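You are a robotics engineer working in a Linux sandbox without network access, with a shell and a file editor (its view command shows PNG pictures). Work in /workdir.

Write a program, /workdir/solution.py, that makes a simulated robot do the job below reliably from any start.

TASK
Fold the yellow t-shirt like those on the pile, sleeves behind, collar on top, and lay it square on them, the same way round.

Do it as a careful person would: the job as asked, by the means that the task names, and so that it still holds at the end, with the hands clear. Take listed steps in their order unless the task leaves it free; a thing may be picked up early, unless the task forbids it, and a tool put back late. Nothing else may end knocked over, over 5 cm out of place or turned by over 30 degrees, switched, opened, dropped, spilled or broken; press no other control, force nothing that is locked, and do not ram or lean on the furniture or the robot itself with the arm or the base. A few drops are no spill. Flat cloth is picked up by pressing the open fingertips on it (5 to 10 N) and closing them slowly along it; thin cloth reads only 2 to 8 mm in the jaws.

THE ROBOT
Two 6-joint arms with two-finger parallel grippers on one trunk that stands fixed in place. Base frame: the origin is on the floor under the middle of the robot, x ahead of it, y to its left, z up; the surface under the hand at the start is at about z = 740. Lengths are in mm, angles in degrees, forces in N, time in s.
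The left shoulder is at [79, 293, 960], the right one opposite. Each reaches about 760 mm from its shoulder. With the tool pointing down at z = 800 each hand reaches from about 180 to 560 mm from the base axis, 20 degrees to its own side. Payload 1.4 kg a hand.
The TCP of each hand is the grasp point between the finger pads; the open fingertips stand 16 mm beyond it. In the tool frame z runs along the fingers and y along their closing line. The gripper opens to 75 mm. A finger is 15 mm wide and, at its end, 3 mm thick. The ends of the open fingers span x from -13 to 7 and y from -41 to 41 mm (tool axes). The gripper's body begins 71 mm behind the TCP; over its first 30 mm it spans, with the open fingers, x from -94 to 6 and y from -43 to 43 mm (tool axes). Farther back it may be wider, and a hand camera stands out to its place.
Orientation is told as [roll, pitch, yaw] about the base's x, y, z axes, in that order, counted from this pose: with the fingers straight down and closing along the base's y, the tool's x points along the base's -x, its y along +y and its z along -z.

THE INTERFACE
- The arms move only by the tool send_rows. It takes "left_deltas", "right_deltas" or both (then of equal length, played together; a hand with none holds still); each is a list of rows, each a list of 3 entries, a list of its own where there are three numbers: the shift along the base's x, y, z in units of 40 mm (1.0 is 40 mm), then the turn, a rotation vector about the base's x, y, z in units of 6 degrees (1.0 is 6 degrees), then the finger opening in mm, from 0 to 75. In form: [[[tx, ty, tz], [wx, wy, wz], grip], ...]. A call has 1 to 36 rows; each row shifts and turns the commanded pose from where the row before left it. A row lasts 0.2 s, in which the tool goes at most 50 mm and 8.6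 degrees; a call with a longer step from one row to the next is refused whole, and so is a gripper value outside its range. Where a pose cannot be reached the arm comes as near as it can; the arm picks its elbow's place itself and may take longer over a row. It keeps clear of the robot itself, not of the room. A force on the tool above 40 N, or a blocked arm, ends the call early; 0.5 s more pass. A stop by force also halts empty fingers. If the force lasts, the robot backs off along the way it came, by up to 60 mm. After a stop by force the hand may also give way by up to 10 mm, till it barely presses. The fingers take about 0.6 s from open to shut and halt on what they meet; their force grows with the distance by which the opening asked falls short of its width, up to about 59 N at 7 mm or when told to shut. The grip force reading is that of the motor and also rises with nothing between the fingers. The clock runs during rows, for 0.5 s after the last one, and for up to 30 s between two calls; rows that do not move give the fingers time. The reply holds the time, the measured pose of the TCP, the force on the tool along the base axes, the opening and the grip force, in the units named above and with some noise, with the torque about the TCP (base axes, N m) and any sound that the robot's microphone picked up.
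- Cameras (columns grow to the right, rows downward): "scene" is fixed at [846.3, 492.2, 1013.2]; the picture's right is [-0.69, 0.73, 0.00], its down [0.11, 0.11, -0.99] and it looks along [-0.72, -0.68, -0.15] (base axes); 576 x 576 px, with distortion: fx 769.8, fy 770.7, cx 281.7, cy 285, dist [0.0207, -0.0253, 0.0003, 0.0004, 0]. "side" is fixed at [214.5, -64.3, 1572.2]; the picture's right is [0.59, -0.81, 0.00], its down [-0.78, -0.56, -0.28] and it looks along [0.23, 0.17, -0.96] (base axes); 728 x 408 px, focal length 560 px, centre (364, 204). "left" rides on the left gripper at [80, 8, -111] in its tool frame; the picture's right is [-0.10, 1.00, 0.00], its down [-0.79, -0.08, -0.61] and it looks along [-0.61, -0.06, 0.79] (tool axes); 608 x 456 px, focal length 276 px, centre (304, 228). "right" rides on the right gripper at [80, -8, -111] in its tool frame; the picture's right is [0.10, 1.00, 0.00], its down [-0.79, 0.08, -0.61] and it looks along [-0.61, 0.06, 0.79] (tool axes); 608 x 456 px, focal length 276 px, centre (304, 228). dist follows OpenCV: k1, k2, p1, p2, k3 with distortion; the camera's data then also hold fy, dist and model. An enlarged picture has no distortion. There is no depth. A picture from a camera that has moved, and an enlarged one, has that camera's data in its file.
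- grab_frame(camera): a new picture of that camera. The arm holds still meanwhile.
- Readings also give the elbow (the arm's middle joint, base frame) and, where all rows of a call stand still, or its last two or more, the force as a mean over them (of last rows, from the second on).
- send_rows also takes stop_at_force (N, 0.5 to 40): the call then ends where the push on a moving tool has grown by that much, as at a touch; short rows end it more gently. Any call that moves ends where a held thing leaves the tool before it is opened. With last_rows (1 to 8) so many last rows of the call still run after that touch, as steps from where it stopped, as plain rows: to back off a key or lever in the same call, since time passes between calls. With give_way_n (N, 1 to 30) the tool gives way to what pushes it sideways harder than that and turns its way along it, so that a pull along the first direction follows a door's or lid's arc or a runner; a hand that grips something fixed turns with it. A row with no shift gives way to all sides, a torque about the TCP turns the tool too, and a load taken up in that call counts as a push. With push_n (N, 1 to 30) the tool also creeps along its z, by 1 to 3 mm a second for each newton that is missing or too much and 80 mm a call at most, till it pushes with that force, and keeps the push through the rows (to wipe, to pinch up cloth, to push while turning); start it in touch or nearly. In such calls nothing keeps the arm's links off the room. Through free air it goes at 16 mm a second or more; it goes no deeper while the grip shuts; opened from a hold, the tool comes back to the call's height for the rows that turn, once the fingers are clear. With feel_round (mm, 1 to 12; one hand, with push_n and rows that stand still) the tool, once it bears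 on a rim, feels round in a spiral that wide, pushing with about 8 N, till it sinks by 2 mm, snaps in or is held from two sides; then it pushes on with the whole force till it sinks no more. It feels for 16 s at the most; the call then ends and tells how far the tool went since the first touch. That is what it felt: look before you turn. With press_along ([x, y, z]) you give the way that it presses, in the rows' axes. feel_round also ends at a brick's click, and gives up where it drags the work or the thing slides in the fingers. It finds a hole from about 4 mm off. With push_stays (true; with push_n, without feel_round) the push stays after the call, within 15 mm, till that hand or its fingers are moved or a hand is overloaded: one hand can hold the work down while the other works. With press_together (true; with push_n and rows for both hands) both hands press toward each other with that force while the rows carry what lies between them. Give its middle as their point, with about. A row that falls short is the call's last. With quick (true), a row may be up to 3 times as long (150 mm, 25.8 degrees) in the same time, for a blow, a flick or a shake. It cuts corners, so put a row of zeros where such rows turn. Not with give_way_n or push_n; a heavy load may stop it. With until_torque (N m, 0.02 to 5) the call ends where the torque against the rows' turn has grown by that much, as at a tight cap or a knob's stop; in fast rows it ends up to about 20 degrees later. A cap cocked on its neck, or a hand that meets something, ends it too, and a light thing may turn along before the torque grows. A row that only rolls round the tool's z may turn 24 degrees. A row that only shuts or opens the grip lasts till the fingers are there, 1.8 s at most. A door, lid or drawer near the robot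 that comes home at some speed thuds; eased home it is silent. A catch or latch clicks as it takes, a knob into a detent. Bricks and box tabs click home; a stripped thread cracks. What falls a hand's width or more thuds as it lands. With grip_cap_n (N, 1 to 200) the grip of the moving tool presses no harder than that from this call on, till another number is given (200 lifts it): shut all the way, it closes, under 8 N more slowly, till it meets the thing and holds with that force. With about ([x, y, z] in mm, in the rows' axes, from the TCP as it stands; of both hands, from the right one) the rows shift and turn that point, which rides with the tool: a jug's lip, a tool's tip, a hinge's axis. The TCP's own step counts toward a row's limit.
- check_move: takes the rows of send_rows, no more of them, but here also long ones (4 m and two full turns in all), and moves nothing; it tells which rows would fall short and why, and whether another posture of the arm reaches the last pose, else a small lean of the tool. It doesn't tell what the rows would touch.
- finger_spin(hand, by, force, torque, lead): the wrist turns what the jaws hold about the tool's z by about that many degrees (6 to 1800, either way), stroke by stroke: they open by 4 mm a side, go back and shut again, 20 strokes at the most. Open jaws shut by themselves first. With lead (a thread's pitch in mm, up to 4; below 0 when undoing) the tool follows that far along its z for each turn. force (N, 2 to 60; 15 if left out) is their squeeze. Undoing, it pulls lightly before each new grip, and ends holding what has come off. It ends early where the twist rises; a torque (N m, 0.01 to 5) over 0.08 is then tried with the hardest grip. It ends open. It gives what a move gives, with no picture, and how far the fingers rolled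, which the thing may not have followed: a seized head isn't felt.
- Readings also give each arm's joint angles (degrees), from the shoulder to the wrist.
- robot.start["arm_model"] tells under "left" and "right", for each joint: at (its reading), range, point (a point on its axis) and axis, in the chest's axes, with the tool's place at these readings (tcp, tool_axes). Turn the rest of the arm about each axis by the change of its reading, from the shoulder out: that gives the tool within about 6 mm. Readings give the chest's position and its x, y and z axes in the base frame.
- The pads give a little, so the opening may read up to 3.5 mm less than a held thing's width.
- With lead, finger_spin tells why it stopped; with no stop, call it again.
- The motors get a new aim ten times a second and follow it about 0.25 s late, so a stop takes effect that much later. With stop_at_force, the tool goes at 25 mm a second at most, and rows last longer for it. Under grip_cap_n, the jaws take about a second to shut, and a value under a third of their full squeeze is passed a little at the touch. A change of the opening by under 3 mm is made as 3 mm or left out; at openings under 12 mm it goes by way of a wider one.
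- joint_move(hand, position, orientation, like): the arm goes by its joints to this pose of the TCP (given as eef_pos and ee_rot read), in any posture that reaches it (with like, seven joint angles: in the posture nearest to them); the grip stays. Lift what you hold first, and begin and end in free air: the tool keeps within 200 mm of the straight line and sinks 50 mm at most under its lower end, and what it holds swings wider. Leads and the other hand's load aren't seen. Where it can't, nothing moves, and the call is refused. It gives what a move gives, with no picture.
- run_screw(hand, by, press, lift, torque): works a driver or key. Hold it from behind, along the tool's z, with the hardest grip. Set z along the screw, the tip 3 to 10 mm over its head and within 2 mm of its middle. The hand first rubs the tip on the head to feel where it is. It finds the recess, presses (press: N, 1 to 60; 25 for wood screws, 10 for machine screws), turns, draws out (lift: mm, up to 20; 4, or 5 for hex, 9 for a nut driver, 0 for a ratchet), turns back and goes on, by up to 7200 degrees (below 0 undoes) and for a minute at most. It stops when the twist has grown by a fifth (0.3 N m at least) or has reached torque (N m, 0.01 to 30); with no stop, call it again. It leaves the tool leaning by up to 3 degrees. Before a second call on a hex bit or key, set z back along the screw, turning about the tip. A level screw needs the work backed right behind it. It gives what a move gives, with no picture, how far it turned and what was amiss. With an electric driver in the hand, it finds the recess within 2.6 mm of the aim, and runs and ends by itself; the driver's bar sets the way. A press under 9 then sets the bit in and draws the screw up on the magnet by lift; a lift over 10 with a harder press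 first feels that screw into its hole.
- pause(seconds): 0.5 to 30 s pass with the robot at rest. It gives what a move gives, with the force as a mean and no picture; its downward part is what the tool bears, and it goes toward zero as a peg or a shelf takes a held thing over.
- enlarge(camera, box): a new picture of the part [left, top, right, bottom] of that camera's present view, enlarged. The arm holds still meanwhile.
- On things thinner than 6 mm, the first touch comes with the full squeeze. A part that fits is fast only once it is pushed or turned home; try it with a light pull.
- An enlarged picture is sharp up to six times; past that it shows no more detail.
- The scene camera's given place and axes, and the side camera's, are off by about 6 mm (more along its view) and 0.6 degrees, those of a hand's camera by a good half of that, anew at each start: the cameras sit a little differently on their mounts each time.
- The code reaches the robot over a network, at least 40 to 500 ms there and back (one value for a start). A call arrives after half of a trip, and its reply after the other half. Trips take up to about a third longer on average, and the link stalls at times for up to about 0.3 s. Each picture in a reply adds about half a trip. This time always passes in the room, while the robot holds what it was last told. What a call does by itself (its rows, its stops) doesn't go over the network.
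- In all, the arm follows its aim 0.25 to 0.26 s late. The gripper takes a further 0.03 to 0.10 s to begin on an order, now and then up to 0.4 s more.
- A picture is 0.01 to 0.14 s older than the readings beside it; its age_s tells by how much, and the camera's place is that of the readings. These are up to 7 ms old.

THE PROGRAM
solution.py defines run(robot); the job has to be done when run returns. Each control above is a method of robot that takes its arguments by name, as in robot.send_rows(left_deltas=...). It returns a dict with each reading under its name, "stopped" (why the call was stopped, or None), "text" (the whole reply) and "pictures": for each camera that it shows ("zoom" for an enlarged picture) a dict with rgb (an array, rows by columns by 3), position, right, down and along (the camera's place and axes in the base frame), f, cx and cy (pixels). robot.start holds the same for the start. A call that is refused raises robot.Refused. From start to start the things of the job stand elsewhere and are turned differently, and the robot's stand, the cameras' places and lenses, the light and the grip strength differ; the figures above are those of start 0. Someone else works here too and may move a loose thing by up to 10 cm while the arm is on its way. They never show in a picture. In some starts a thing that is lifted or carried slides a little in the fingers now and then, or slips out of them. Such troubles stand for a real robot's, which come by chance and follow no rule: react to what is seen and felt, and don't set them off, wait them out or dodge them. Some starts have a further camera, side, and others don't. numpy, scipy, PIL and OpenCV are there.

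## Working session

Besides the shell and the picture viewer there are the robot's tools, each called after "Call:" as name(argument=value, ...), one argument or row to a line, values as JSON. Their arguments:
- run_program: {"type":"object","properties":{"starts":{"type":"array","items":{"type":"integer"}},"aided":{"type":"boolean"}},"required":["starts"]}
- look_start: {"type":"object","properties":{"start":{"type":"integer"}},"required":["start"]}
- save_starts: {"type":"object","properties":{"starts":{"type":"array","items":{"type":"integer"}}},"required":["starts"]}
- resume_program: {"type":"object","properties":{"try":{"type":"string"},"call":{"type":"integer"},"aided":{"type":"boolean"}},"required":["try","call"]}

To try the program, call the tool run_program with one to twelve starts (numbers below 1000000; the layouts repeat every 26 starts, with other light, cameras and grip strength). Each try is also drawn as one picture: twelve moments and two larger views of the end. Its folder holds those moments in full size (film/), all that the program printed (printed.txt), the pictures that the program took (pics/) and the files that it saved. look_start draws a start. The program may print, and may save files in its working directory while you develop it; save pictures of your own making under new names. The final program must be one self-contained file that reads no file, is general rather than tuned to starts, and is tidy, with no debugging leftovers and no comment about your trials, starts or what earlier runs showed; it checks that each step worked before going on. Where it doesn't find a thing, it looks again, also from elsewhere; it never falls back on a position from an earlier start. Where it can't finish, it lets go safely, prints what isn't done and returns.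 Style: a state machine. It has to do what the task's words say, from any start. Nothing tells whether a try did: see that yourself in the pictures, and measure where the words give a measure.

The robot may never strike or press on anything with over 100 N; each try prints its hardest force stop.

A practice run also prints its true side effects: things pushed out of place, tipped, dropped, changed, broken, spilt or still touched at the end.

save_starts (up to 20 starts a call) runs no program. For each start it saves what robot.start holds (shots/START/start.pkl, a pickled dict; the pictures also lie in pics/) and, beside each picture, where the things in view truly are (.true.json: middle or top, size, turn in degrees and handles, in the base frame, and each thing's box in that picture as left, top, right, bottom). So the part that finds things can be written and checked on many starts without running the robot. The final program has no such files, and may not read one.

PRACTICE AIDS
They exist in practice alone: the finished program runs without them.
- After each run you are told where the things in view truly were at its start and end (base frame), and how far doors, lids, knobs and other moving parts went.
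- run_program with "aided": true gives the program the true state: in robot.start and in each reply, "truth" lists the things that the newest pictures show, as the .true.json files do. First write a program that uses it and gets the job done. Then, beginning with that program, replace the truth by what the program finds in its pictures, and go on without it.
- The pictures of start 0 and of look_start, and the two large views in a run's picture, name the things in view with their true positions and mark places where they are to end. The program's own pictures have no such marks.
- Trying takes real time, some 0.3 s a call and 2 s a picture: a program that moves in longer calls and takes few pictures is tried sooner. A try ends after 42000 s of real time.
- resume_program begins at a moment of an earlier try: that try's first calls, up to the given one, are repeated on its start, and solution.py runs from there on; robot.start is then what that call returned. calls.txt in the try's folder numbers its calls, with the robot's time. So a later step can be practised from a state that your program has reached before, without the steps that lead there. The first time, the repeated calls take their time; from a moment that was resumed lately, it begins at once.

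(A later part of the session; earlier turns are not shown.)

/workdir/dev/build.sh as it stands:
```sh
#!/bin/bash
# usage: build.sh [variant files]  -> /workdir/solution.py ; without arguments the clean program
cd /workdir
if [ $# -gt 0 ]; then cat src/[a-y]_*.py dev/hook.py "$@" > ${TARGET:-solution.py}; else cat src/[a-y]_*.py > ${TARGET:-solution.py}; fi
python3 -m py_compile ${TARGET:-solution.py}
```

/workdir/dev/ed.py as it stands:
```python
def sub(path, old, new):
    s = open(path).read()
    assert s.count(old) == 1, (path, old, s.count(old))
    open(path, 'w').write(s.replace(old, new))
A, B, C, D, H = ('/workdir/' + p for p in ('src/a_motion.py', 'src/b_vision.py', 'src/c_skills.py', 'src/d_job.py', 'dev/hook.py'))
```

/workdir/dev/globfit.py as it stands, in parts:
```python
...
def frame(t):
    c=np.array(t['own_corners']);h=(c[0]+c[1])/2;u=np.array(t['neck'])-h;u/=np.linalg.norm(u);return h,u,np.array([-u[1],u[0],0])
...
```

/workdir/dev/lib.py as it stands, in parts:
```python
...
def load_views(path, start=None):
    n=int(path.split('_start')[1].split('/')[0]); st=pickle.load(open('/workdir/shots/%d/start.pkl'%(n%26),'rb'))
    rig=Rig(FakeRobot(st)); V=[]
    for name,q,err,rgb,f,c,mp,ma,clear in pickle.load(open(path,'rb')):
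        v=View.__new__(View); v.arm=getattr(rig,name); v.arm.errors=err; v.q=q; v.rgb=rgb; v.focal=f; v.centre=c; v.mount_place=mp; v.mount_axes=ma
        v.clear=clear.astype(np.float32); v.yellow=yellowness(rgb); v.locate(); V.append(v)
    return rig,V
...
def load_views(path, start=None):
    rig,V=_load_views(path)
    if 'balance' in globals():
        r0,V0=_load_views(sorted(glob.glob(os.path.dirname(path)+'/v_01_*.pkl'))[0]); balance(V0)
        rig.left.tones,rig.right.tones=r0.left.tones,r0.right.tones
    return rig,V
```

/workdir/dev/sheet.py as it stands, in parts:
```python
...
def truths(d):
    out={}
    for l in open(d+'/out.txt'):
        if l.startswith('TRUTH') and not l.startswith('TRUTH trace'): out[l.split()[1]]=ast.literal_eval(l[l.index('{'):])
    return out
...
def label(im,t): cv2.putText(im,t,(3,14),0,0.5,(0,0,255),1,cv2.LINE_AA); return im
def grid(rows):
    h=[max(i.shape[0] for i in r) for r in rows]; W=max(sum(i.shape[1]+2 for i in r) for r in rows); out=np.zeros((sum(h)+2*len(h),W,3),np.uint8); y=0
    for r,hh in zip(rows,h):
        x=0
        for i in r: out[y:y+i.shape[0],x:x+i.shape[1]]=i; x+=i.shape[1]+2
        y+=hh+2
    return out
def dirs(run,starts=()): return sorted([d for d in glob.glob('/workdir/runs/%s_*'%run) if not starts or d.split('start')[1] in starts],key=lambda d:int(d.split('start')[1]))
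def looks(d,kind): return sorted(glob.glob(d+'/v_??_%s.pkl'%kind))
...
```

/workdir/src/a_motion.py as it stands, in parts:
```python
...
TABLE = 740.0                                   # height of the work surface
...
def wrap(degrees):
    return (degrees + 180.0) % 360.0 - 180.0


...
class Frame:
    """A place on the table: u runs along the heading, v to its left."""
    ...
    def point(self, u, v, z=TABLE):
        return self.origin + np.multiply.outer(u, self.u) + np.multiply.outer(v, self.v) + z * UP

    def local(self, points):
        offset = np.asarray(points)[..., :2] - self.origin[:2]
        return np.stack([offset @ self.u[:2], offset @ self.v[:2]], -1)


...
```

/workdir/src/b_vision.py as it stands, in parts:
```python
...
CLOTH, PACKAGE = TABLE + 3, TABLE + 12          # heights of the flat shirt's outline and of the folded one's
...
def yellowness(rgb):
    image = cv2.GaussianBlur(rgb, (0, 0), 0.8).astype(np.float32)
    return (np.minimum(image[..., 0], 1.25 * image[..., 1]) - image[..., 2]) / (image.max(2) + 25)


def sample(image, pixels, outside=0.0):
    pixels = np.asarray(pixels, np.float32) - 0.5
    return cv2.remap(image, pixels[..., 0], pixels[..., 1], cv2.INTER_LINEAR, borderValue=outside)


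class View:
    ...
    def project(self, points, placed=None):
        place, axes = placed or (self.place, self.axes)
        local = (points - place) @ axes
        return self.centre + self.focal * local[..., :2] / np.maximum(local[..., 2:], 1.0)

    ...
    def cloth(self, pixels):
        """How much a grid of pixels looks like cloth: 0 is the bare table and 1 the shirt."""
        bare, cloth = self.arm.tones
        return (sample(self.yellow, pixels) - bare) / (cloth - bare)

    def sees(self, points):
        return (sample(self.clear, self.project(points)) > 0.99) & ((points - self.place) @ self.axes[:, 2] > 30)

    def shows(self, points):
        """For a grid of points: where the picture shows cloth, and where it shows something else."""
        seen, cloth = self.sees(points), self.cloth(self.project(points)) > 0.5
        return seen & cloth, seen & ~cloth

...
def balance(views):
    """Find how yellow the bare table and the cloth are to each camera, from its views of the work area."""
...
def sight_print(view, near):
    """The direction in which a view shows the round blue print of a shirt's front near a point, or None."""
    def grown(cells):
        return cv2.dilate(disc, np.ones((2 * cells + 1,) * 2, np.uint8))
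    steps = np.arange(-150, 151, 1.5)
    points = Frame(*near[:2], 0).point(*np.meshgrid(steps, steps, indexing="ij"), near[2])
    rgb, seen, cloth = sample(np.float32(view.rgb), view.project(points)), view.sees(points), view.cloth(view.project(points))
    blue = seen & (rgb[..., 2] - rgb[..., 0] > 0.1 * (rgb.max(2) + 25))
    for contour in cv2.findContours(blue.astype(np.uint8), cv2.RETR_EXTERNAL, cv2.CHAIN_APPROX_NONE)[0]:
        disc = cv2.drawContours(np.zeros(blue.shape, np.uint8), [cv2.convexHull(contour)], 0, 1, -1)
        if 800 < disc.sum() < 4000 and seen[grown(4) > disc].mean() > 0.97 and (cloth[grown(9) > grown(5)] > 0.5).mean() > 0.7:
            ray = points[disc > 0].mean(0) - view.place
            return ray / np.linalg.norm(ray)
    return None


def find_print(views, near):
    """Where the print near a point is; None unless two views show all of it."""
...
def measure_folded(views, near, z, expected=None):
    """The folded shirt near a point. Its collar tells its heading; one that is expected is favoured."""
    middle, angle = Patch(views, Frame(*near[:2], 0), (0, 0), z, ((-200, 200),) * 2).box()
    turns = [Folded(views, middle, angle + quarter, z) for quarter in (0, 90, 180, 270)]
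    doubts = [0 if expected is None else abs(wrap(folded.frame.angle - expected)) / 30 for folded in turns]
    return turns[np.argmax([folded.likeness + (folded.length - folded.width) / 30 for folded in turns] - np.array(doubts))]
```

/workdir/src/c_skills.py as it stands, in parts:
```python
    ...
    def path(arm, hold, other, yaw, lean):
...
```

```bash
cd /workdir && cat > dev/t15.py <<'E'
import sys; sys.path.insert(0,'/workdir/dev')
from sheet import *
import json
rows=[]
for p in sorted(glob.glob('/workdir/shots/*/pics/000_[lr]*.png')+glob.glob('/workdir/runs/*/pics/000_[lr]*.png')):
    rgb=cv2.imread(p)[...,::-1].copy(); y=yellowness(rgb); J=json.load(open(p[:-3]+'json'))
    pos=np.array(J['position']); ax=np.array([J['right'],J['down'],J['along']]).T
    P=Frame(0, 0, 0).point(*np.meshgrid(np.arange(200, 720, 5), np.arange(-500, 501, 5)), CLOTH); L=(P-pos)@ax; px=np.array([304,228])+276*L[...,:2]/np.maximum(L[...,2:],1)
    ok=(px[...,0]>2)&(px[...,0]<606)&(px[...,1]>2)&(px[...,1]<180)
    t=sample(y,px)[ok]; c=sample(rgb,px)[ok]; s=np.percentile(t,(3,97)).mean()
    rows.append((np.median(t[t>s]),np.median(t[t<s]),np.median(c[t>s],0),np.median(c[t<s],0),p))
rows.sort(key=lambda r:r[3].mean())
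print(len(rows))
for r in rows[:6]+rows[-10:]: print('%.2f %.2f'%r[:2],*r[2:])
rows.sort(key=lambda r:r[0]); print()
for r in rows[:8]: print('%.2f %.2f'%r[:2],*r[2:])
E
python3 dev/t15.py
```

```text
156
0.55 0.13 [ 173.0  140.0   64.0] [ 105.0   97.0   88.0] /workdir/shots/17/pics/000_right.png
0.53 0.08 [ 168.0  141.0   65.0] [ 113.0  108.0  101.0] /workdir/shots/14/pics/000_left.png
0.55 0.16 [ 191.0  151.0   71.0] [ 121.0  109.0  100.0] /workdir/shots/15/pics/000_right.png
0.53 0.09 [ 184.0  158.0   74.0] [ 115.0  112.0  104.0] /workdir/shots/13/pics/000_right.png
0.59 0.21 [ 209.0  166.0   70.0] [ 128.0  115.0   97.0] /workdir/shots/6/pics/000_right.png
0.56 0.16 [ 195.0  156.0   70.0] [ 129.0  116.0  104.0] /workdir/shots/5012/pics/000_right.png
0.49 0.01 [ 243.0  215.0  112.0] [ 165.5  163.0  161.0] /workdir/runs/040_start2767/pics/000_right.png
0.51 0.12 [ 242.0  213.0  105.0] [ 174.0  167.0  150.0] /workdir/shots/26/pics/000_right.png
0.53 0.09 [ 249.0  211.0  101.0] [ 174.0  165.0  153.0] /workdir/runs/041_start2790/pics/000_left.png
0.51 0.05 [ 252.0  221.0  112.0] [ 169.0  165.0  160.0] /workdir/runs/040_start2773/pics/000_left.png
0.48 0.10 [ 253.0  226.0  119.0] [ 177.0  170.0  157.0] /workdir/shots/28/pics/000_right.png
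0.51 0.07 [ 252.0  218.0  110.0] [ 182.0  174.0  168.0] /workdir/runs/040_start2762/pics/000_left.png
0.50 0.03 [ 251.0  218.0  111.0] [ 179.0  175.0  171.0] /workdir/shots/5014/pics/000_right.png
0.48 0.03 [ 255.0  236.0  120.0] [ 183.0  179.0  176.0] /workdir/shots/24/pics/000_left.png
0.46 0.05 [ 255.0  251.0  127.0] [ 189.0  188.0  175.0] /workdir/shots/9/pics/000_left.png
0.43 0.02 [ 254.0  246.0  132.0] [ 192.0  191.0  187.0] /workdir/shots/14/pics/000_right.png

0.42 -0.13 [ 193.0  181.0  102.0] [ 129.0  138.0  150.0] /workdir/shots/25/pics/000_left.png
0.42 -0.04 [ 218.0  207.0  113.0] [ 149.0  156.0  156.0] /workdir/runs/041_start2784/pics/000_right.png
0.43 0.02 [ 254.0  246.0  132.0] [ 192.0  191.0  187.0] /workdir/shots/14/pics/000_right.png
0.44 0.00 [ 254.0  236.0  128.0] [ 161.0  161.0  162.0] /workdir/runs/040_start2773/pics/000_right.png
0.45 -0.04 [ 213.0  196.0  104.0] [ 141.0  147.0  147.0] /workdir/shots/25/pics/000_right.png
0.46 0.05 [ 255.0  251.0  127.0] [ 189.0  188.0  175.0] /workdir/shots/9/pics/000_left.png
0.46 0.01 [ 229.0  215.0  112.0] [ 156.0  161.0  153.0] /workdir/shots/9/pics/000_right.png
0.46 0.07 [ 219.0  203.0  107.0] [ 160.0  159.0  147.0] /workdir/shots/26/pics/000_left.png
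```

```bash
cd /workdir && cat > /tmp/e.py <<'E'
import sys; sys.path.insert(0,'/workdir/dev')
from ed import *
sub(B,'''    rgb, seen, cloth = sample(np.float32(view.rgb), view.project(points)), view.sees(points), view.cloth(view.project(points))
    blue = seen & (rgb[..., 2] - rgb[..., 0] > 0.1 * (rgb.max(2) + 25))
    for contour in cv2.findContours(blue.astype(np.uint8), cv2.RETR_EXTERNAL,''','''    seen, cloth = view.sees(points), view.cloth(view.project(points))
    blue = seen & (cloth < -0.4)
    for contour in cv2.findContours(blue.astype(np.uint8), cv2.RETR_LIST,''')
E
python3 /tmp/e.py
cat > dev/t16.py <<'E'
import sys; sys.path.insert(0,'/workdir/dev')
from sheet import *
rng=np.random.default_rng(0)
def degrade(V,gain,noise=0,blur=0):
    for v in V:
        im=v.rgb.astype(np.float32)
        if blur: im=cv2.GaussianBlur(im,(0,0),blur)
        v.yellow=yellowness(np.clip(im*np.array(gain)+rng.normal(0,noise,im.shape),0,255).astype(np.uint8))
for d in dirs('040')+dirs('041'):
    L=[q for q in looks(d,'find_pile') if len(pickle.load(open(q,'rb')))==4]
    if not L: continue
    t=truths(d)[os.path.basename(L[0])[2:-4]]; s=d[-4:]
    for g in (((1,1,1),),((1.15,1.22,1.35),),((.6,.55,.48),6,1.0)):
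        r0,V0=load_views(looks(d,'find_shirt')[0]); rig,V=load_views(L[0]); degrade(V0,*g); degrade(V,*g); balance(V0); rig.right.tones=r0.right.tones
        near=np.r_[t['pile'][0][:2],TABLE+62]; n=sum(sight_print(v,near) is not None for v in V); m=find_print(V,near)
        if m is None: s+=' | %d None'%n; continue
        p=measure_folded(V,m,m[2]-5)
        s+=' | %d z%.0f L%.0f W%.0f a%5.1f lk%.1f'%(n,m[2],p.length,p.width,wrap(p.frame.angle-t['pile'][1]-90),p.likeness)
    print(s)
E
python3 dev/t16.py
```

```text
2758 | 4 z802 L212 W182 a  1.6 lk1.9 | 4 z802 L213 W182 a  1.5 lk2.1 | 4 z802 L211 W182 a  1.5 lk2.0
2761 | 4 z800 L208 W182 a -0.9 lk1.7 | 4 z800 L210 W182 a -1.1 lk1.7 | 4 z800 L208 W182 a -0.8 lk1.8
2762 | 4 z804 L216 W182 a -1.2 lk1.7 | 4 z803 L216 W182 a -1.0 lk1.7 | 4 z804 L214 W182 a -1.1 lk1.9
2765 | 4 z802 L215 W178 a  1.2 lk1.7 | 4 z802 L215 W178 a  1.2 lk1.6 | 4 z802 L214 W178 a  1.4 lk1.9
2767 | 4 z797 L216 W182 a  1.3 lk1.8 | 4 z797 L218 W182 a  1.5 lk1.7 | 4 z798 L216 W182 a  1.4 lk1.9
2772 | 4 z797 L216 W180 a  0.3 lk2.0 | 4 z797 L216 W180 a  0.3 lk2.1 | 4 z797 L216 W180 a  0.4 lk2.0
2773 | 4 z800 L218 W178 a  0.3 lk2.0 | 4 z800 L219 W178 a  0.3 lk2.1 | 4 z801 L219 W178 a -0.0 lk2.1
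2774 | 4 z805 L214 W176 a -0.3 lk1.6 | 4 z804 L214 W178 a -0.4 lk1.8 | 4 z805 L214 W176 a -0.2 lk1.7
2775 | 4 z802 L218 W178 a  2.3 lk1.6 | 4 z802 L218 W178 a  2.3 lk1.6 | 4 z802 L214 W178 a  2.3 lk2.0
2777 | 4 z796 L218 W184 a  0.7 lk2.3 | 4 z796 L218 W184 a  0.8 lk2.3 | 4 z796 L218 W182 a  0.8 lk2.3
2778 | 4 z799 L215 W182 a -2.4 lk2.1 | 4 z799 L215 W182 a -2.4 lk2.1 | 4 z799 L215 W182 a -2.4 lk2.1
2781 | 4 z799 L211 W182 a -0.6 lk1.8 | 4 z799 L213 W182 a -0.6 lk1.7 | 4 z799 L211 W182 a -0.5 lk1.7
2782 | 4 z798 L216 W182 a -0.2 lk2.2 | 4 z798 L216 W182 a  0.0 lk2.2 | 4 z798 L215 W182 a -0.1 lk2.0
2786 | 4 z800 L214 W182 a  0.3 lk1.8 | 4 z800 L214 W182 a  0.3 lk1.8 | 4 z799 L215 W182 a  0.2 lk1.9
2787 | 4 z800 L212 W182 a -0.5 lk1.8 | 4 z800 L214 W182 a -0.6 lk1.8 | 4 z800 L214 W182 a -0.4 lk1.7
2790 | 4 z803 L214 W180 a -0.9 lk1.6 | 4 z803 L214 W182 a -0.9 lk1.7 | 4 z803 L214 W180 a -0.8 lk1.7
2794 | 3 z801 L213 W180 a -0.3 lk1.4 | 3 z801 L213 W181 a -0.2 lk1.7 | 3 z802 L214 W180 a -0.3 lk1.7
2797 | 3 z799 L215 W180 a  0.8 lk1.5 | 4 z799 L216 W180 a  0.8 lk1.8 | 3 z799 L215 W180 a  0.8 lk1.7
2799 | 4 z800 L216 W178 a -0.0 lk1.6 | 4 z800 L218 W178 a -0.2 lk1.8 | 4 z800 L216 W178 a  0.1 lk1.8
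2801 | 4 z802 L217 W178 a  2.2 lk1.7 | 4 z802 L218 W178 a  2.3 lk1.8 | 4 z802 L215 W176 a  2.1 lk1.6
2806 | 4 z797 L208 W182 a  0.5 lk2.0 | 4 z797 L208 W182 a  0.6 lk2.0 | 4 z797 L208 W182 a  0.7 lk1.9
2807 | 4 z797 L215 W182 a -0.9 lk2.0 | 4 z797 L216 W184 a -0.9 lk2.0 | 4 z797 L215 W182 a -0.9 lk1.7
2820 | 3 z801 L215 W180 a -0.7 lk1.7 | 3 z801 L215 W180 a -0.7 lk1.7 | 3 z801 L214 W178 a -0.7 lk1.6
```

```bash
cd /workdir && dev/build.sh dev/v0.py && timeout 500 python3 dev/dry.py 2 2>&1 | tail -15; dev/build.sh; awk 'length>120{c++} END{print c}' solution.py; awk 'length>130{c++} END{print c}' solution.py; python3 -m pyflakes solution.py 2>&1 | head
```

```text
The shirt lies folded on the pile.
dry 2 sim 256 s, real 11 s
14
python3.13: No module named pyflakes
```

Call:
run_program(
  starts=[2836,2837,2839,2841,2843,2845,2847,2849,2851,2853,2855,2857],
)

```text
start 2836: the program ran to its end; ended at 283 s after 248 calls; force stops 0; side effects: none; picture: runs/043_start2836/film.png
truly, at the start (base frame, mm): yellow t-shirt middle [498.0, 139.0, 742.0], its own corners (two of the hem, then the upper outer ends) [[315.0, -81.0, 742.0], [232.0, 242.0, 742.0], [546.0, 412.0, 743.0], [672.0, -77.0, 743.0]], the middle of its top edge [694.0, 190.0, 742.0], 100% lying open; folded yellow t-shirt middle [540.0, -360.0, 792.0], turned -93.0 degrees
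truly, at the end (base frame, mm): yellow t-shirt middle [520.0, -360.0, 816.0], its own corners (two of the hem, then the upper outer ends) [[617.0, -319.0, 814.0], [593.0, -400.0, 804.0], [529.0, -333.0, 807.0], [540.0, -405.0, 832.0]], the middle of its top edge [621.0, -377.0, 804.0], 27% lying open; folded yellow t-shirt middle [540.0, -360.0, 792.0], turned -93.0 degrees; folded yellow t-shirt middle [544.0, -368.0, 771.0], turned -91.0 degrees; folded yellow t-shirt middle [549.0, -365.0, 750.0], turned -94.0 degrees
The shirt lies folded on the pile.

start 2837: the program ran to its end; ended at 297 s after 256 calls; force stops 0; side effects: none; picture: runs/043_start2837/film.png
truly, at the start (base frame, mm): yellow t-shirt middle [415.0, -22.0, 742.0], its own corners (two of the hem, then the upper outer ends) [[170.0, -168.0, 742.0], [198.0, 164.0, 742.0], [551.0, 220.0, 743.0], [508.0, -283.0, 743.0]], the middle of its top edge [617.0, -38.0, 742.0], 100% lying open; folded yellow t-shirt middle [382.0, -492.0, 792.0], turned -72.0 degrees; folded yellow t-shirt middle [388.0, -497.0, 771.0], turned -71.0 degrees; folded yellow t-shirt middle [391.0, -488.0, 750.0], turned -73.0 degrees
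truly, at the end (base frame, mm): yellow t-shirt middle [371.0, -511.0, 816.0], its own corners (two of the hem, then the upper outer ends) [[464.0, -441.0, 814.0], [470.0, -498.0, 821.0], [373.0, -489.0, 812.0], [397.0, -540.0, 819.0]], the middle of its top edge [461.0, -464.0, 820.0], 26% lying open; folded yellow t-shirt middle [382.0, -492.0, 792.0], turned -72.0 degrees; folded yellow t-shirt middle [388.0, -497.0, 771.0], turned -71.0 degrees; folded yellow t-shirt middle [391.0, -488.0, 750.0], turned -73.0 degrees
The shirt lies folded on the pile.

start 2839: the program ran to its end; ended at 255 s after 232 calls; force stops 0; side effects: none; picture: runs/043_start2839/film.png
truly, at the start (base frame, mm): yellow t-shirt middle [464.0, 90.0, 742.0], its own corners (two of the hem, then the upper outer ends) [[223.0, -62.0, 742.0], [243.0, 270.0, 742.0], [594.0, 335.0, 743.0], [563.0, -169.0, 743.0]], the middle of its top edge [667.0, 77.0, 742.0], 100% lying open; folded yellow t-shirt middle [367.0, -347.0, 792.0], turned -96.0 degrees; folded yellow t-shirt middle [370.0, -358.0, 771.0], turned -95.0 degrees; folded yellow t-shirt middle [376.0, -355.0, 750.0], turned -98.0 degrees
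truly, at the end (base frame, mm): yellow t-shirt middle [354.0, -352.0, 816.0], its own corners (two of the hem, then the upper outer ends) [[442.0, -340.0, 816.0], [427.0, -398.0, 814.0], [373.0, -309.0, 810.0], [374.0, -404.0, 822.0]], the middle of its top edge [466.0, -365.0, 804.0], 26% lying open; folded yellow t-shirt middle [367.0, -347.0, 792.0], turned -96.0 degrees; folded yellow t-shirt middle [370.0, -358.0, 771.0], turned -95.0 degrees; folded yellow t-shirt middle [376.0, -355.0, 750.0], turned -98.0 degrees
The shirt lies folded on the pile.

start 2841: the program ran to its end; ended at 267 s after 227 calls; force stops 0; side effects: none; picture: runs/043_start2841/film.png
truly, at the start (base frame, mm): yellow t-shirt middle [489.0, -36.0, 742.0], its own corners (two of the hem, then the upper outer ends) [[241.0, -177.0, 742.0], [276.0, 154.0, 742.0], [630.0, 203.0, 743.0], [577.0, -299.0, 743.0]], the middle of its top edge [691.0, -57.0, 742.0], 100% lying open; folded yellow t-shirt middle [344.0, -413.0, 792.0], turned -75.0 degrees; folded yellow t-shirt middle [351.0, -417.0, 771.0], turned -74.0 degrees; folded yellow t-shirt middle [355.0, -407.0, 750.0], turned -77.0 degrees
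truly, at the end (base frame, mm): yellow t-shirt middle [335.0, -422.0, 815.0], its own corners (two of the hem, then the upper outer ends) [[416.0, -355.0, 812.0], [432.0, -430.0, 815.0], [333.0, -368.0, 812.0], [370.0, -458.0, 816.0]], the middle of its top edge [436.0, -391.0, 804.0], 27% lying open; folded yellow t-shirt middle [344.0, -413.0, 792.0], turned -75.0 degrees; folded yellow t-shirt middle [351.0, -417.0, 771.0], turned -74.0 degrees; folded yellow t-shirt middle [355.0, -407.0, 750.0], turned -77.0 degrees
The shirt lies folded on the pile.

start 2843: the program ran to its end; ended at 320 s after 254 calls; force stops 0; side effects: none; picture: runs/043_start2843/film.png
truly, at the start (base frame, mm): yellow t-shirt middle [453.0, 81.0, 742.0], its own corners (two of the hem, then the upper outer ends) [[288.0, -152.0, 742.0], [180.0, 163.0, 742.0], [479.0, 357.0, 743.0], [644.0, -120.0, 743.0]], the middle of its top edge [644.0, 147.0, 742.0], 100% lying open; folded yellow t-shirt middle [415.0, -349.0, 792.0], turned -107.0 degrees; folded yellow t-shirt middle [415.0, -359.0, 771.0], turned -106.0 degrees; folded yellow t-shirt middle [422.0, -353.0, 750.0], turned -108.0 degrees
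truly, at the end (base frame, mm): yellow t-shirt middle [403.0, -348.0, 816.0], its own corners (two of the hem, then the upper outer ends) [[518.0, -339.0, 811.0], [483.0, -415.0, 813.0], [429.0, -302.0, 811.0], [404.0, -401.0, 819.0]], the middle of its top edge [500.0, -380.0, 814.0], 26% lying open; folded yellow t-shirt middle [415.0, -349.0, 792.0], turned -107.0 degrees; folded yellow t-shirt middle [415.0, -359.0, 771.0], turned -106.0 degrees; folded yellow t-shirt middle [422.0, -353.0, 750.0], turned -108.0 degrees
The shirt lies folded on the pile.

start 2845: the program ran to its end; ended at 290 s after 233 calls; force stops 0; side effects: none; picture: runs/043_start2845/film.png
truly, at the start (base frame, mm): yellow t-shirt middle [465.0, 112.0, 742.0], its own corners (two of the hem, then the upper outer ends) [[192.0, 28.0, 742.0], [298.0, 344.0, 742.0], [654.0, 315.0, 743.0], [493.0, -164.0, 743.0]], the middle of its top edge [657.0, 47.0, 742.0], 100% lying open; folded yellow t-shirt middle [383.0, -370.0, 792.0], turned -81.0 degrees; folded yellow t-shirt middle [390.0, -371.0, 771.0], turned -79.0 degrees; folded yellow t-shirt middle [394.0, -364.0, 750.0], turned -82.0 degrees
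truly, at the end (base frame, mm): yellow t-shirt middle [376.0, -377.0, 816.0], its own corners (two of the hem, then the upper outer ends) [[460.0, -328.0, 812.0], [473.0, -399.0, 813.0], [380.0, -344.0, 814.0], [397.0, -380.0, 811.0]], the middle of its top edge [483.0, -351.0, 804.0], 28% lying open; folded yellow t-shirt middle [384.0, -370.0, 792.0], turned -81.0 degrees; folded yellow t-shirt middle [390.0, -371.0, 771.0], turned -79.0 degrees; folded yellow t-shirt middle [394.0, -364.0, 750.0], turned -82.0 degrees
The shirt lies folded on the pile.

start 2847: the program ran to its end; ended at 325 s after 252 calls; force stops 0; side effects: none; picture: runs/043_start2847/film.png
truly, at the start (base frame, mm): yellow t-shirt middle [487.0, 62.0, 742.0], its own corners (two of the hem, then the upper outer ends) [[233.0, -67.0, 742.0], [284.0, 262.0, 742.0], [639.0, 294.0, 743.0], [562.0, -205.0, 743.0]], the middle of its top edge [687.0, 31.0, 742.0], 100% lying open; folded yellow t-shirt middle [371.0, -384.0, 792.0], turned -90.0 degrees; folded yellow t-shirt middle [378.0, -390.0, 771.0], turned -88.0 degrees; folded yellow t-shirt middle [381.0, -385.0, 750.0], turned -91.0 degrees
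truly, at the end (base frame, mm): yellow t-shirt middle [359.0, -384.0, 815.0], its own corners (two of the hem, then the upper outer ends) [[443.0, -363.0, 812.0], [434.0, -450.0, 819.0], [384.0, -316.0, 811.0], [392.0, -442.0, 826.0]], the middle of its top edge [475.0, -374.0, 804.0], 26% lying open; folded yellow t-shirt middle [371.0, -384.0, 792.0], turned -90.0 degrees; folded yellow t-shirt middle [381.0, -385.0, 750.0], turned -91.0 degrees
The shirt lies folded on the pile.

start 2849: the program ran to its end; ended at 378 s after 257 calls; force stops 0; side effects: none; picture: runs/043_start2849/film.png
truly, at the start (base frame, mm): yellow t-shirt middle [441.0, -20.0, 742.0], its own corners (two of the hem, then the upper outer ends) [[193.0, -161.0, 742.0], [228.0, 170.0, 742.0], [581.0, 219.0, 743.0], [529.0, -283.0, 743.0]], the middle of its top edge [643.0, -41.0, 742.0], 100% lying open; folded yellow t-shirt middle [388.0, -470.0, 792.0], turned -91.0 degrees; folded yellow t-shirt middle [393.0, -477.0, 771.0], turned -90.0 degrees; folded yellow t-shirt middle [397.0, -473.0, 750.0], turned -92.0 degrees
truly, at the end (base frame, mm): yellow t-shirt middle [379.0, -488.0, 815.0], its own corners (two of the hem, then the upper outer ends) [[475.0, -465.0, 812.0], [468.0, -532.0, 819.0], [404.0, -453.0, 811.0], [407.0, -544.0, 820.0]], the middle of its top edge [484.0, -490.0, 804.0], 26% lying open; folded yellow t-shirt middle [388.0, -470.0, 792.0], turned -91.0 degrees; folded yellow t-shirt middle [393.0, -477.0, 771.0], turned -90.0 degrees; folded yellow t-shirt middle [397.0, -473.0, 750.0], turned -92.0 degrees
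The shirt lies folded on the pile.

start 2851: the program ran to its end; ended at 343 s after 251 calls; force stops 0; side effects: none; picture: runs/043_start2851/film.png
truly, at the start (base frame, mm): yellow t-shirt middle [503.0, 83.0, 742.0], its own corners (two of the hem, then the upper outer ends) [[287.0, -103.0, 742.0], [258.0, 229.0, 742.0], [596.0, 344.0, 743.0], [639.0, -159.0, 743.0]], the middle of its top edge [705.0, 100.0, 742.0], 100% lying open; folded yellow t-shirt middle [433.0, -355.0, 792.0], turned -112.0 degrees; folded yellow t-shirt middle [432.0, -362.0, 771.0], turned -111.0 degrees; folded yellow t-shirt middle [439.0, -357.0, 750.0], turned -114.0 degrees
truly, at the end (base frame, mm): yellow t-shirt middle [414.0, -358.0, 817.0], its own corners (two of the hem, then the upper outer ends) [[518.0, -359.0, 816.0], [492.0, -418.0, 814.0], [364.0, -372.0, 811.0], [426.0, -378.0, 815.0]], the middle of its top edge [517.0, -389.0, 806.0], 26% lying open; folded yellow t-shirt middle [433.0, -355.0, 792.0], turned -112.0 degrees; folded yellow t-shirt middle [432.0, -362.0, 771.0], turned -111.0 degrees; folded yellow t-shirt middle [439.0, -357.0, 750.0], turned -114.0 degrees
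The shirt lies folded on the pile.

start 2853: the program ran to its end; ended at 316 s after 225 calls; force stops 0; side effects: none; picture: runs/043_start2853/film.png
truly, at the start (base frame, mm): yellow t-shirt middle [496.0, -42.0, 742.0], its own corners (two of the hem, then the upper outer ends) [[243.0, -173.0, 742.0], [291.0, 156.0, 742.0], [646.0, 191.0, 743.0], [573.0, -308.0, 743.0]], the middle of its top edge [697.0, -71.0, 742.0], 100% lying open; folded yellow t-shirt middle [491.0, -580.0, 792.0], turned -74.0 degrees
truly, at the end (base frame, mm): yellow t-shirt middle [474.0, -588.0, 817.0], its own corners (two of the hem, then the upper outer ends) [[541.0, -539.0, 816.0], [557.0, -588.0, 813.0], [491.0, -538.0, 812.0], [516.0, -638.0, 828.0]], the middle of its top edge [574.0, -551.0, 804.0], 26% lying open; folded yellow t-shirt middle [491.0, -580.0, 792.0], turned -74.0 degrees; folded yellow t-shirt middle [497.0, -584.0, 771.0], turned -73.0 degrees; folded yellow t-shirt middle [501.0, -575.0, 750.0], turned -76.0 degrees
The shirt lies folded on the pile.

start 2855: the program ran to its end; ended at 288 s after 260 calls; force stops 0; side effects: none; picture: runs/043_start2855/film.png
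truly, at the start (base frame, mm): yellow t-shirt middle [533.0, -136.0, 742.0], its own corners (two of the hem, then the upper outer ends) [[299.0, -299.0, 742.0], [305.0, 34.0, 742.0], [651.0, 114.0, 742.0], [644.0, -390.0, 743.0]], the middle of its top edge [736.0, -140.0, 742.0], 100% lying open; folded yellow t-shirt middle [405.0, -557.0, 792.0], turned -96.0 degrees; folded yellow t-shirt middle [408.0, -568.0, 771.0], turned -95.0 degrees; folded yellow t-shirt middle [414.0, -564.0, 750.0], turned -98.0 degrees
truly, at the end (base frame, mm): yellow t-shirt middle [390.0, -552.0, 814.0], its own corners (two of the hem, then the upper outer ends) [[468.0, -519.0, 811.0], [454.0, -597.0, 813.0], [403.0, -544.0, 811.0], [430.0, -586.0, 816.0]], the middle of its top edge [505.0, -556.0, 804.0], 30% lying open; folded yellow t-shirt middle [405.0, -558.0, 792.0], turned -95.0 degrees; folded yellow t-shirt middle [408.0, -568.0, 771.0], turned -95.0 degrees; folded yellow t-shirt middle [414.0, -564.0, 750.0], turned -98.0 degrees
The shirt lies folded on the pile.

start 2857: the program ran to its end; ended at 288 s after 248 calls; force stops 0; side effects: none; picture: runs/043_start2857/film.png
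truly, at the start (base frame, mm): yellow t-shirt middle [487.0, -98.0, 742.0], its own corners (two of the hem, then the upper outer ends) [[237.0, -235.0, 742.0], [277.0, 95.0, 742.0], [631.0, 139.0, 743.0], [571.0, -362.0, 743.0]], the middle of its top edge [688.0, -122.0, 742.0], 100% lying open; folded yellow t-shirt middle [507.0, -489.0, 792.0], turned -118.0 degrees; folded yellow t-shirt middle [504.0, -492.0, 771.0], turned -117.0 degrees; folded yellow t-shirt middle [512.0, -490.0, 750.0], turned -120.0 degrees
truly, at the end (base frame, mm): yellow t-shirt middle [493.0, -478.0, 816.0], its own corners (two of the hem, then the upper outer ends) [[586.0, -479.0, 815.0], [541.0, -547.0, 816.0], [527.0, -457.0, 811.0], [507.0, -516.0, 813.0]], the middle of its top edge [586.0, -529.0, 804.0], 28% lying open; folded yellow t-shirt middle [506.0, -489.0, 792.0], turned -118.0 degrees; folded yellow t-shirt middle [504.0, -492.0, 771.0], turned -117.0 degrees; folded yellow t-shirt middle [512.0, -490.0, 750.0], turned -120.0 degrees
The shirt lies folded on the pile.
```

```bash
cd /workdir && ls runs/043_start2836 runs/043_start2836/film; ls runs/043_start2836/pics | tail -12; cat dev/fin.py; cat runs/043_start2836/pics/$(ls runs/043_start2836/pics | grep json | tail -1); cat runs/043_*/printed.txt | sort | uniq -c
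```

```text
runs/043_start2836:
calls.txt
film
film.png
pics
printed.txt
solution.py

runs/043_start2836/film:
00_0s.png
01_17s.png
02_36s.png
03_59s.png
04_80s.png
05_96s.png
06_115s.png
07_139s.png
08_165s.png
09_211s.png
10_252s.png
11_283s.png
249_right.json
249_right.png
252_right.json
252_right.png
270_right.json
270_right.png
273_right.json
273_right.png
276_right.json
276_right.png
280_right.json
280_right.png
"""fin.py RUN kind:i [starts] : left half from the view over the left edge, right half likewise"""
import sys; sys.path.insert(0,'/workdir/dev')
from sheet import *
kind,i=sys.argv[2].split(':'); ims=[]
for d in dirs(sys.argv[1],sys.argv[3:]):
    L=looks(d,kind)
    if not L: continue
    p=L[int(i)]; rig,V=load_views(p)
    l=[l for l in open(d+'/out.txt') if l.startswith('PILE' if kind=='inspect' else 'PACKAGE')][-1 if kind=='inspect' else int(i)]; x=[float(w) for w in re.findall(r'-?\d+\.?\d*',l)]
    z=x[-1]+27 if kind=='inspect' else 766; f=Frame(*x[:3]); us=np.arange(145,-145,-1.); vs=np.arange(135,-135,-1.)
    P=f.point(*np.meshgrid(us,vs,indexing='ij'),z); im=tot=0
    for v in V:
        px=v.project(P); w=(sample(v.clear,px)>.99)*np.exp(-np.abs(f.local(v.place)[1]-vs)[None]/4-abs(f.local(v.place)[0])/8)
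        im=im+w[...,None]*sample(v.rgb,px); tot=tot+w
    im=np.ascontiguousarray((im/np.maximum(tot,1e-200)[...,None]).astype(np.uint8)[...,::-1])
    for (a,b) in ((45,38),(225,38),(45,252),(225,252)): cv2.drawMarker(im,(a,b),(0,0,255),0,8)
    ims.append(label(im,d.split('start')[1]))
cv2.imwrite('/workdir/dev/v.jpg',grid([ims[k:k+6] for k in range(0,len(ims),6)]),[cv2.IMWRITE_JPEG_QUALITY,88])
{"position": [441.2, -241.6, 1130.5], "right": [0.9817, 0.0717, 0.1766], "down": [-0.0538, -0.7848, 0.6174], "along": [0.1828, -0.6155, -0.7665], "f": 275.5, "cx": 304.0, "cy": 228.0, "age_s": 0.028}     12 The shirt lies folded on the pile.
```

```bash
cd /workdir && cat > dev/clean.py <<'E'
"""clean.py RUN [starts]: crops of the last hand pictures of a clean run (two per start)"""
import sys; sys.path.insert(0,'/workdir/dev')
from sheet import *
ims=[]
for d in dirs(sys.argv[1],sys.argv[2:]):
    P=sorted(glob.glob(d+'/pics/*_right.png'))
    for p in (P[-3],P[-2]):
        im=cv2.imread(p); y=(yellowness(im[...,::-1].copy())>0.27).astype(np.uint8); y[300:]=0
        n,lab,st,c=cv2.connectedComponentsWithStats(y); k=1+st[1:,4].argmax(); x=int(np.clip(c[k][0],140,468)); t=int(np.clip(c[k][1]-115,0,200))
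        ims.append(label(np.ascontiguousarray(im[t:t+230,x-140:x+140]),d.split('start')[1]))
cv2.imwrite('/workdir/dev/v.jpg',grid([ims[k:k+6] for k in range(0,len(ims),6)]),[cv2.IMWRITE_JPEG_QUALITY,88])
E
python3 dev/clean.py 043
```

```text
(no output)
```

View /workdir/dev/v.jpg

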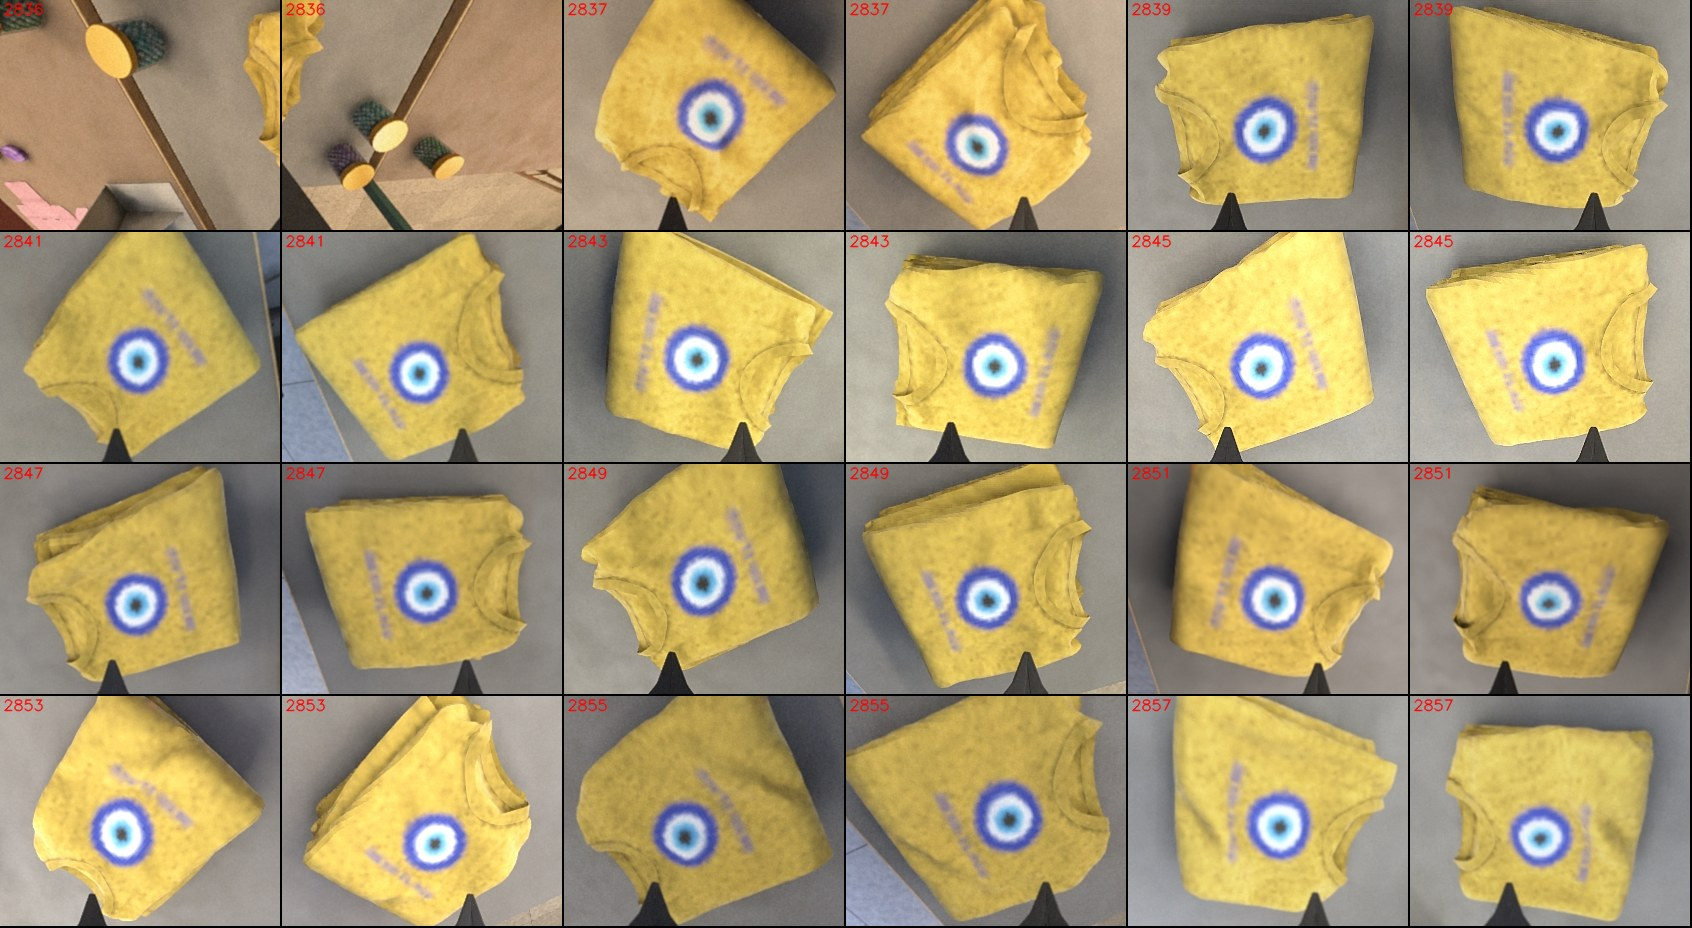

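View /workdir/runs/043_start2837/film.png

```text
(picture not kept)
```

```bash
cd /workdir && grep -h -E "^(REP final|OVERHANG|MARK)" runs/040_*/out.txt | cut -c1-170 | paste - - - | cut -c1-240; cat dev/ends.py; python3 - <<'E'
import json
print(json.dumps(json.load(open('/workdir/shots/5000/pics/000_side.true.json')))[:1800])
E
```

```text
OVERHANG [-1.0 -0.9 7.0 3.0]	MARK [7.8 -16.2 27.0]	REP final hem [[76, 30], [69, -52]] slv [[-7, 34], [13, -64]] neck [70, -25] c [-12, -11] top 843 pile [1, -3] -1
OVERHANG [-1.0 1.4 7.0 13.0]	MARK [-0.6 -5.5 24.6]	REP final hem [[85, 54], [82, -34]] slv [[9, 40], [10, -57]] neck [95, 7] c [-10, 4] top 845 pile [1, 9] 1
OVERHANG [-3.0 -1.9 1.0 7.0]	MARK [5.0 -8.3 29.7]	REP final hem [[80, 46], [83, -32]] slv [[17, 11], [20, -48]] neck [93, -3] c [-10, 6] top 841 pile [0, 8] 1
OVERHANG [-5.0 3.7 4.0 14.0]	MARK [9.6 -5.7 26.4]	REP final hem [[64, 36], [57, -51]] slv [[-7, 55], [-35, -6]] neck [92, -13] c [-23, 0] top 839 pile [-11, -9] -0
OVERHANG [-3.0 2.7 11.0 3.0]	MARK [2.6 -3.0 29.9]	REP final hem [[80, 24], [71, -47]] slv [[16, -23], [-17, -12]] neck [91, 3] c [-17, -4] top 840 pile [-7, -2] -0
OVERHANG [5.0 -6.4 3.0 7.0]	MARK [-0.1 -7.6 30.2]	REP final hem [[52, 33], [57, -37]] slv [[-30, 12], [-2, -49]] neck [74, -9] c [-31, -9] top 842 pile [-10, -4] -0
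OVERHANG [5.0 -4.5 2.0 4.0]	MARK [-2.8 -10.5 30.1]	REP final hem [[72, 29], [77, -31]] slv [[-6, 33], [14, -63]] neck [96, -7] c [-13, -5] top 840 pile [4, 3] 0
OVERHANG [3.0 -3.1 19.0 7.0]	MARK [11.7 -12.3 30.8]	REP final hem [[40, 44], [29, -42]] slv [[16, 22], [-5, -63]] neck [72, -8] c [-32, -7] top 842 pile [-13, 1] -2
OVERHANG [3.0 -4.1 0.0 20.0]	MARK [1.8 7.2 26.8]	REP final hem [[64, 64], [62, -24]] slv [[-9, 49], [-28, 28]] neck [81, 10] c [-24, 17] top 837 pile [-8, -3] 2
OVERHANG [1.0 -4.5 3.0 7.0]	MARK [3.4 -10.9 29.3]	REP final hem [[66, 65], [60, -21]] slv [[13, 64], [11, -39]] neck [93, 8] c [-11, 16] top 847 pile [4, 23] 2
OVERHANG [5.0 -4.1 13.0 1.0]	MARK [-2.8 -23.3 30.3]	REP final hem [[84, 44], [88, -34]] slv [[-2, 40], [34, -45]] neck [98, -19] c [-6, -7] top 846 pile [11, 4] 0
import sys,glob,re,numpy as np
rows=[]
for r,add in (x.split(':') for x in sys.argv[1:]):
  for d in sorted(glob.glob('/workdir/runs/%s_*'%r)):
    T=open(d+'/out.txt').read().split('\n')
    nums=lambda l:[float(w) for w in re.findall(r'-?\d+\.?\d*',l)]
    g=lambda k:[nums(l) for l in T if l.startswith(k)]
    P,K,S,C=g('PILE'),g('PACKAGE'),g('STRIP'),g('COLLAR')
    if not K: continue
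    s,k=S[-1],K[0]; u=np.array([np.cos(np.radians(s[2])),np.sin(np.radians(s[2]))]); o=np.array(s[:2])-u*s[3]/2
    m=(np.array(k[:2])-o)@u; want=P[0][3]+float(add)
    i=max(i for i,l in enumerate(T) if l.startswith('COLLAR')); j=max(j for j,l in enumerate(T[:i]) if l.startswith('PINCH'))
    calls=[nums(l) for l in T[i:i+8] if ' send_' in l and ' l [' in l and ' r [' in l]
    pin=nums(T[j-1])
    print(d.split('start')[1],'roll',int(C[-1][1]),'want %d L %d d %3d'%(want,k[3],k[3]-want),'collar %3d fold %3d'%(m-k[3]/2-(s[3]-2*want),m+k[3]/2-(s[3]-want)),'x %d'%(k[0]-k[3]/2),'gaps',nums(T[j]),'dz',[int(calls[0][4]-pin[4]),int(calls[0][14]-pin[14])] if len(pin)>15 else '', 'F',calls[0][9:12],calls[0][19:22])
{"time_s": 0.0, "things": [{"name": "yellow t-shirt", "centre": [476.0, 73.0, 742.0], "corners": [[202.0, 153.0, 742.0], [313.0, -161.0, 742.0], [668.0, -126.0, 743.0], [500.0, 349.0, 743.0]], "top_z": 748.0, "own_corners": [[313.0, -161.0, 742.0], [202.0, 153.0, 742.0], [500.0, 349.0, 743.0], [668.0, -126.0, 743.0]], "lies_open": 1.0, "neck": [667.0, 141.0, 742.0], "box": [153, 40, 441, 365]}, {"name": "folded yellow t-shirt", "centre": [367.0, -401.0, 792.0], "size": [189.0, 229.0, 21.0], "yaw": -103.0, "tilt": 0, "foot_top_z": [782.0, 802.0], "box": [469, 0, 599, 101]}, {"name": "folded yellow t-shirt", "centre": [368.0, -414.0, 771.0], "size": [189.0, 229.0, 21.0], "yaw": -102.0, "tilt": 0, "foot_top_z": [758.0, 783.0], "box": [490, 53, 598, 106]}, {"name": "folded yellow t-shirt", "centre": [374.0, -408.0, 750.0], "size": [189.0, 229.0, 21.0], "yaw": -105.0, "tilt": 0, "foot_top_z": [738.0, 762.0], "box": [484, 74, 524, 111]}]}
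```

```bash
cd /workdir && cat > dev/t17.py <<'E'
import sys; sys.path.insert(0,'/workdir/dev')
from sheet import *
def fine(V,f,z):
    us=np.arange(-40,280,1.);vs=np.arange(-140,140,1.); P=f.point(*np.meshgrid(us,vs,indexing='ij'),z)
    c,b=np.any([v.shows(P) for v in V],0); m=(c&~b).astype(np.uint8)
    n,lab,st,_=cv2.connectedComponentsWithStats(m); k=1+st[1:,4].argmax(); m=(lab==k).astype(np.uint8)
    m=cv2.drawContours(m,cv2.findContours(m,cv2.RETR_EXTERNAL,cv2.CHAIN_APPROX_NONE)[0],-1,1,-1)
    return m,st[k][3],st[k][2]
ims=[]
for d in dirs('040'):
    L=[q for q in looks(d,'check_pile')]
    if not L: continue
    t=truths(d)[os.path.basename(L[0])[2:-4]]
    rig,V=load_views(L[0]); m=find_print(V,np.r_[t['pile'][0][:2],802]); p=measure_folded(V,m,m[2]-5); a=fine(V,p.frame,m[2]-10)
    q=looks(d,'check_package')[0]; t=truths(d)[os.path.basename(q)[2:-4]]; rig,W=load_views(q); k=measure_folded(W,np.array(t['centre']),PACKAGE,180); b=fine(W,k.frame,PACKAGE)
    print(d[-4:],'pile %.0f x %.0f box %d x %d area %d'%(p.length,p.width,a[1],a[2],a[0].sum()),'| package %.0f x %.0f box %d x %d area %d'%(k.length,k.width,b[1],b[2],b[0].sum()),'neck',k.frame.local(np.array(t['neck'])),t['neck'][2],'hem',k.frame.local(np.array(t['c'][:2],float))[:,0])
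    ims.append(np.dstack([a[0]*255,b[0]*255,b[0]*255])[::-1].astype(np.uint8))
cv2.imwrite('/workdir/dev/v.jpg',grid([ims[:6],ims[6:]]))
E
python3 dev/t17.py
```

```text
2758 pile 212 x 181 box 217 x 184 area 37051 | package 229 x 191 box 235 x 202 area 41365 neck [ 212.9    0.9] 742.0 hem [ 175.2  176.7]
2761 pile 207 x 179 box 214 x 183 area 35844 | package 210 x 182 box 215 x 191 area 36356 neck [ 202.3   -3.5] 751.0 hem [ 188.1  182.2]
2762 pile 216 x 180 box 222 x 186 area 37476 | package 212 x 182 box 228 x 193 area 37630 neck [ 207.7   -1.3] 743.0 hem [ 182.3  189.6]
2765 pile 215 x 178 box 220 x 186 area 37051 | package 222 x 186 box 221 x 196 area 39103 neck [ 218.0   -0.5] 742.0 hem [ 188.4  187.2]
2767 pile 216 x 182 box 221 x 187 area 37862 | package 214 x 187 box 219 x 196 area 38645 neck [ 207.6   12.2] 747.0 hem [ 188.4  177.2]
2772 pile 216 x 180 box 223 x 189 area 38108 | package 216 x 186 box 224 x 195 area 38628 neck [ 222.2    5.4] 732.0 hem [ 192.5  198.6]
2774 pile 216 x 178 box 222 x 186 area 37588 | package 220 x 180 box 232 x 190 area 38418 neck [ 207.0   -2.1] 742.0 hem [ 179.0  182.4]
2775 pile 219 x 178 box 223 x 187 area 37779 | package 237 x 190 box 246 x 194 area 42017 neck [ 227.1   10.9] 742.0 hem [ 174.9  160.3]
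2777 pile 218 x 184 box 224 x 186 area 38586 | package 202 x 194 box 214 x 203 area 38066 neck [ 175.3   -8.0] 768.0 hem [ 196.7  195.2]
2778 pile 215 x 180 box 221 x 184 area 37267 | package 232 x 186 box 242 x 197 area 41700 neck [ 229.7    1.0] 742.0 hem [ 186.7  185.9]
2781 pile 211 x 182 box 217 x 186 area 37237 | package 205 x 178 box 209 x 189 area 35044 neck [ 180.9   -5.5] 761.0 hem [ 169.5  177.6]
```

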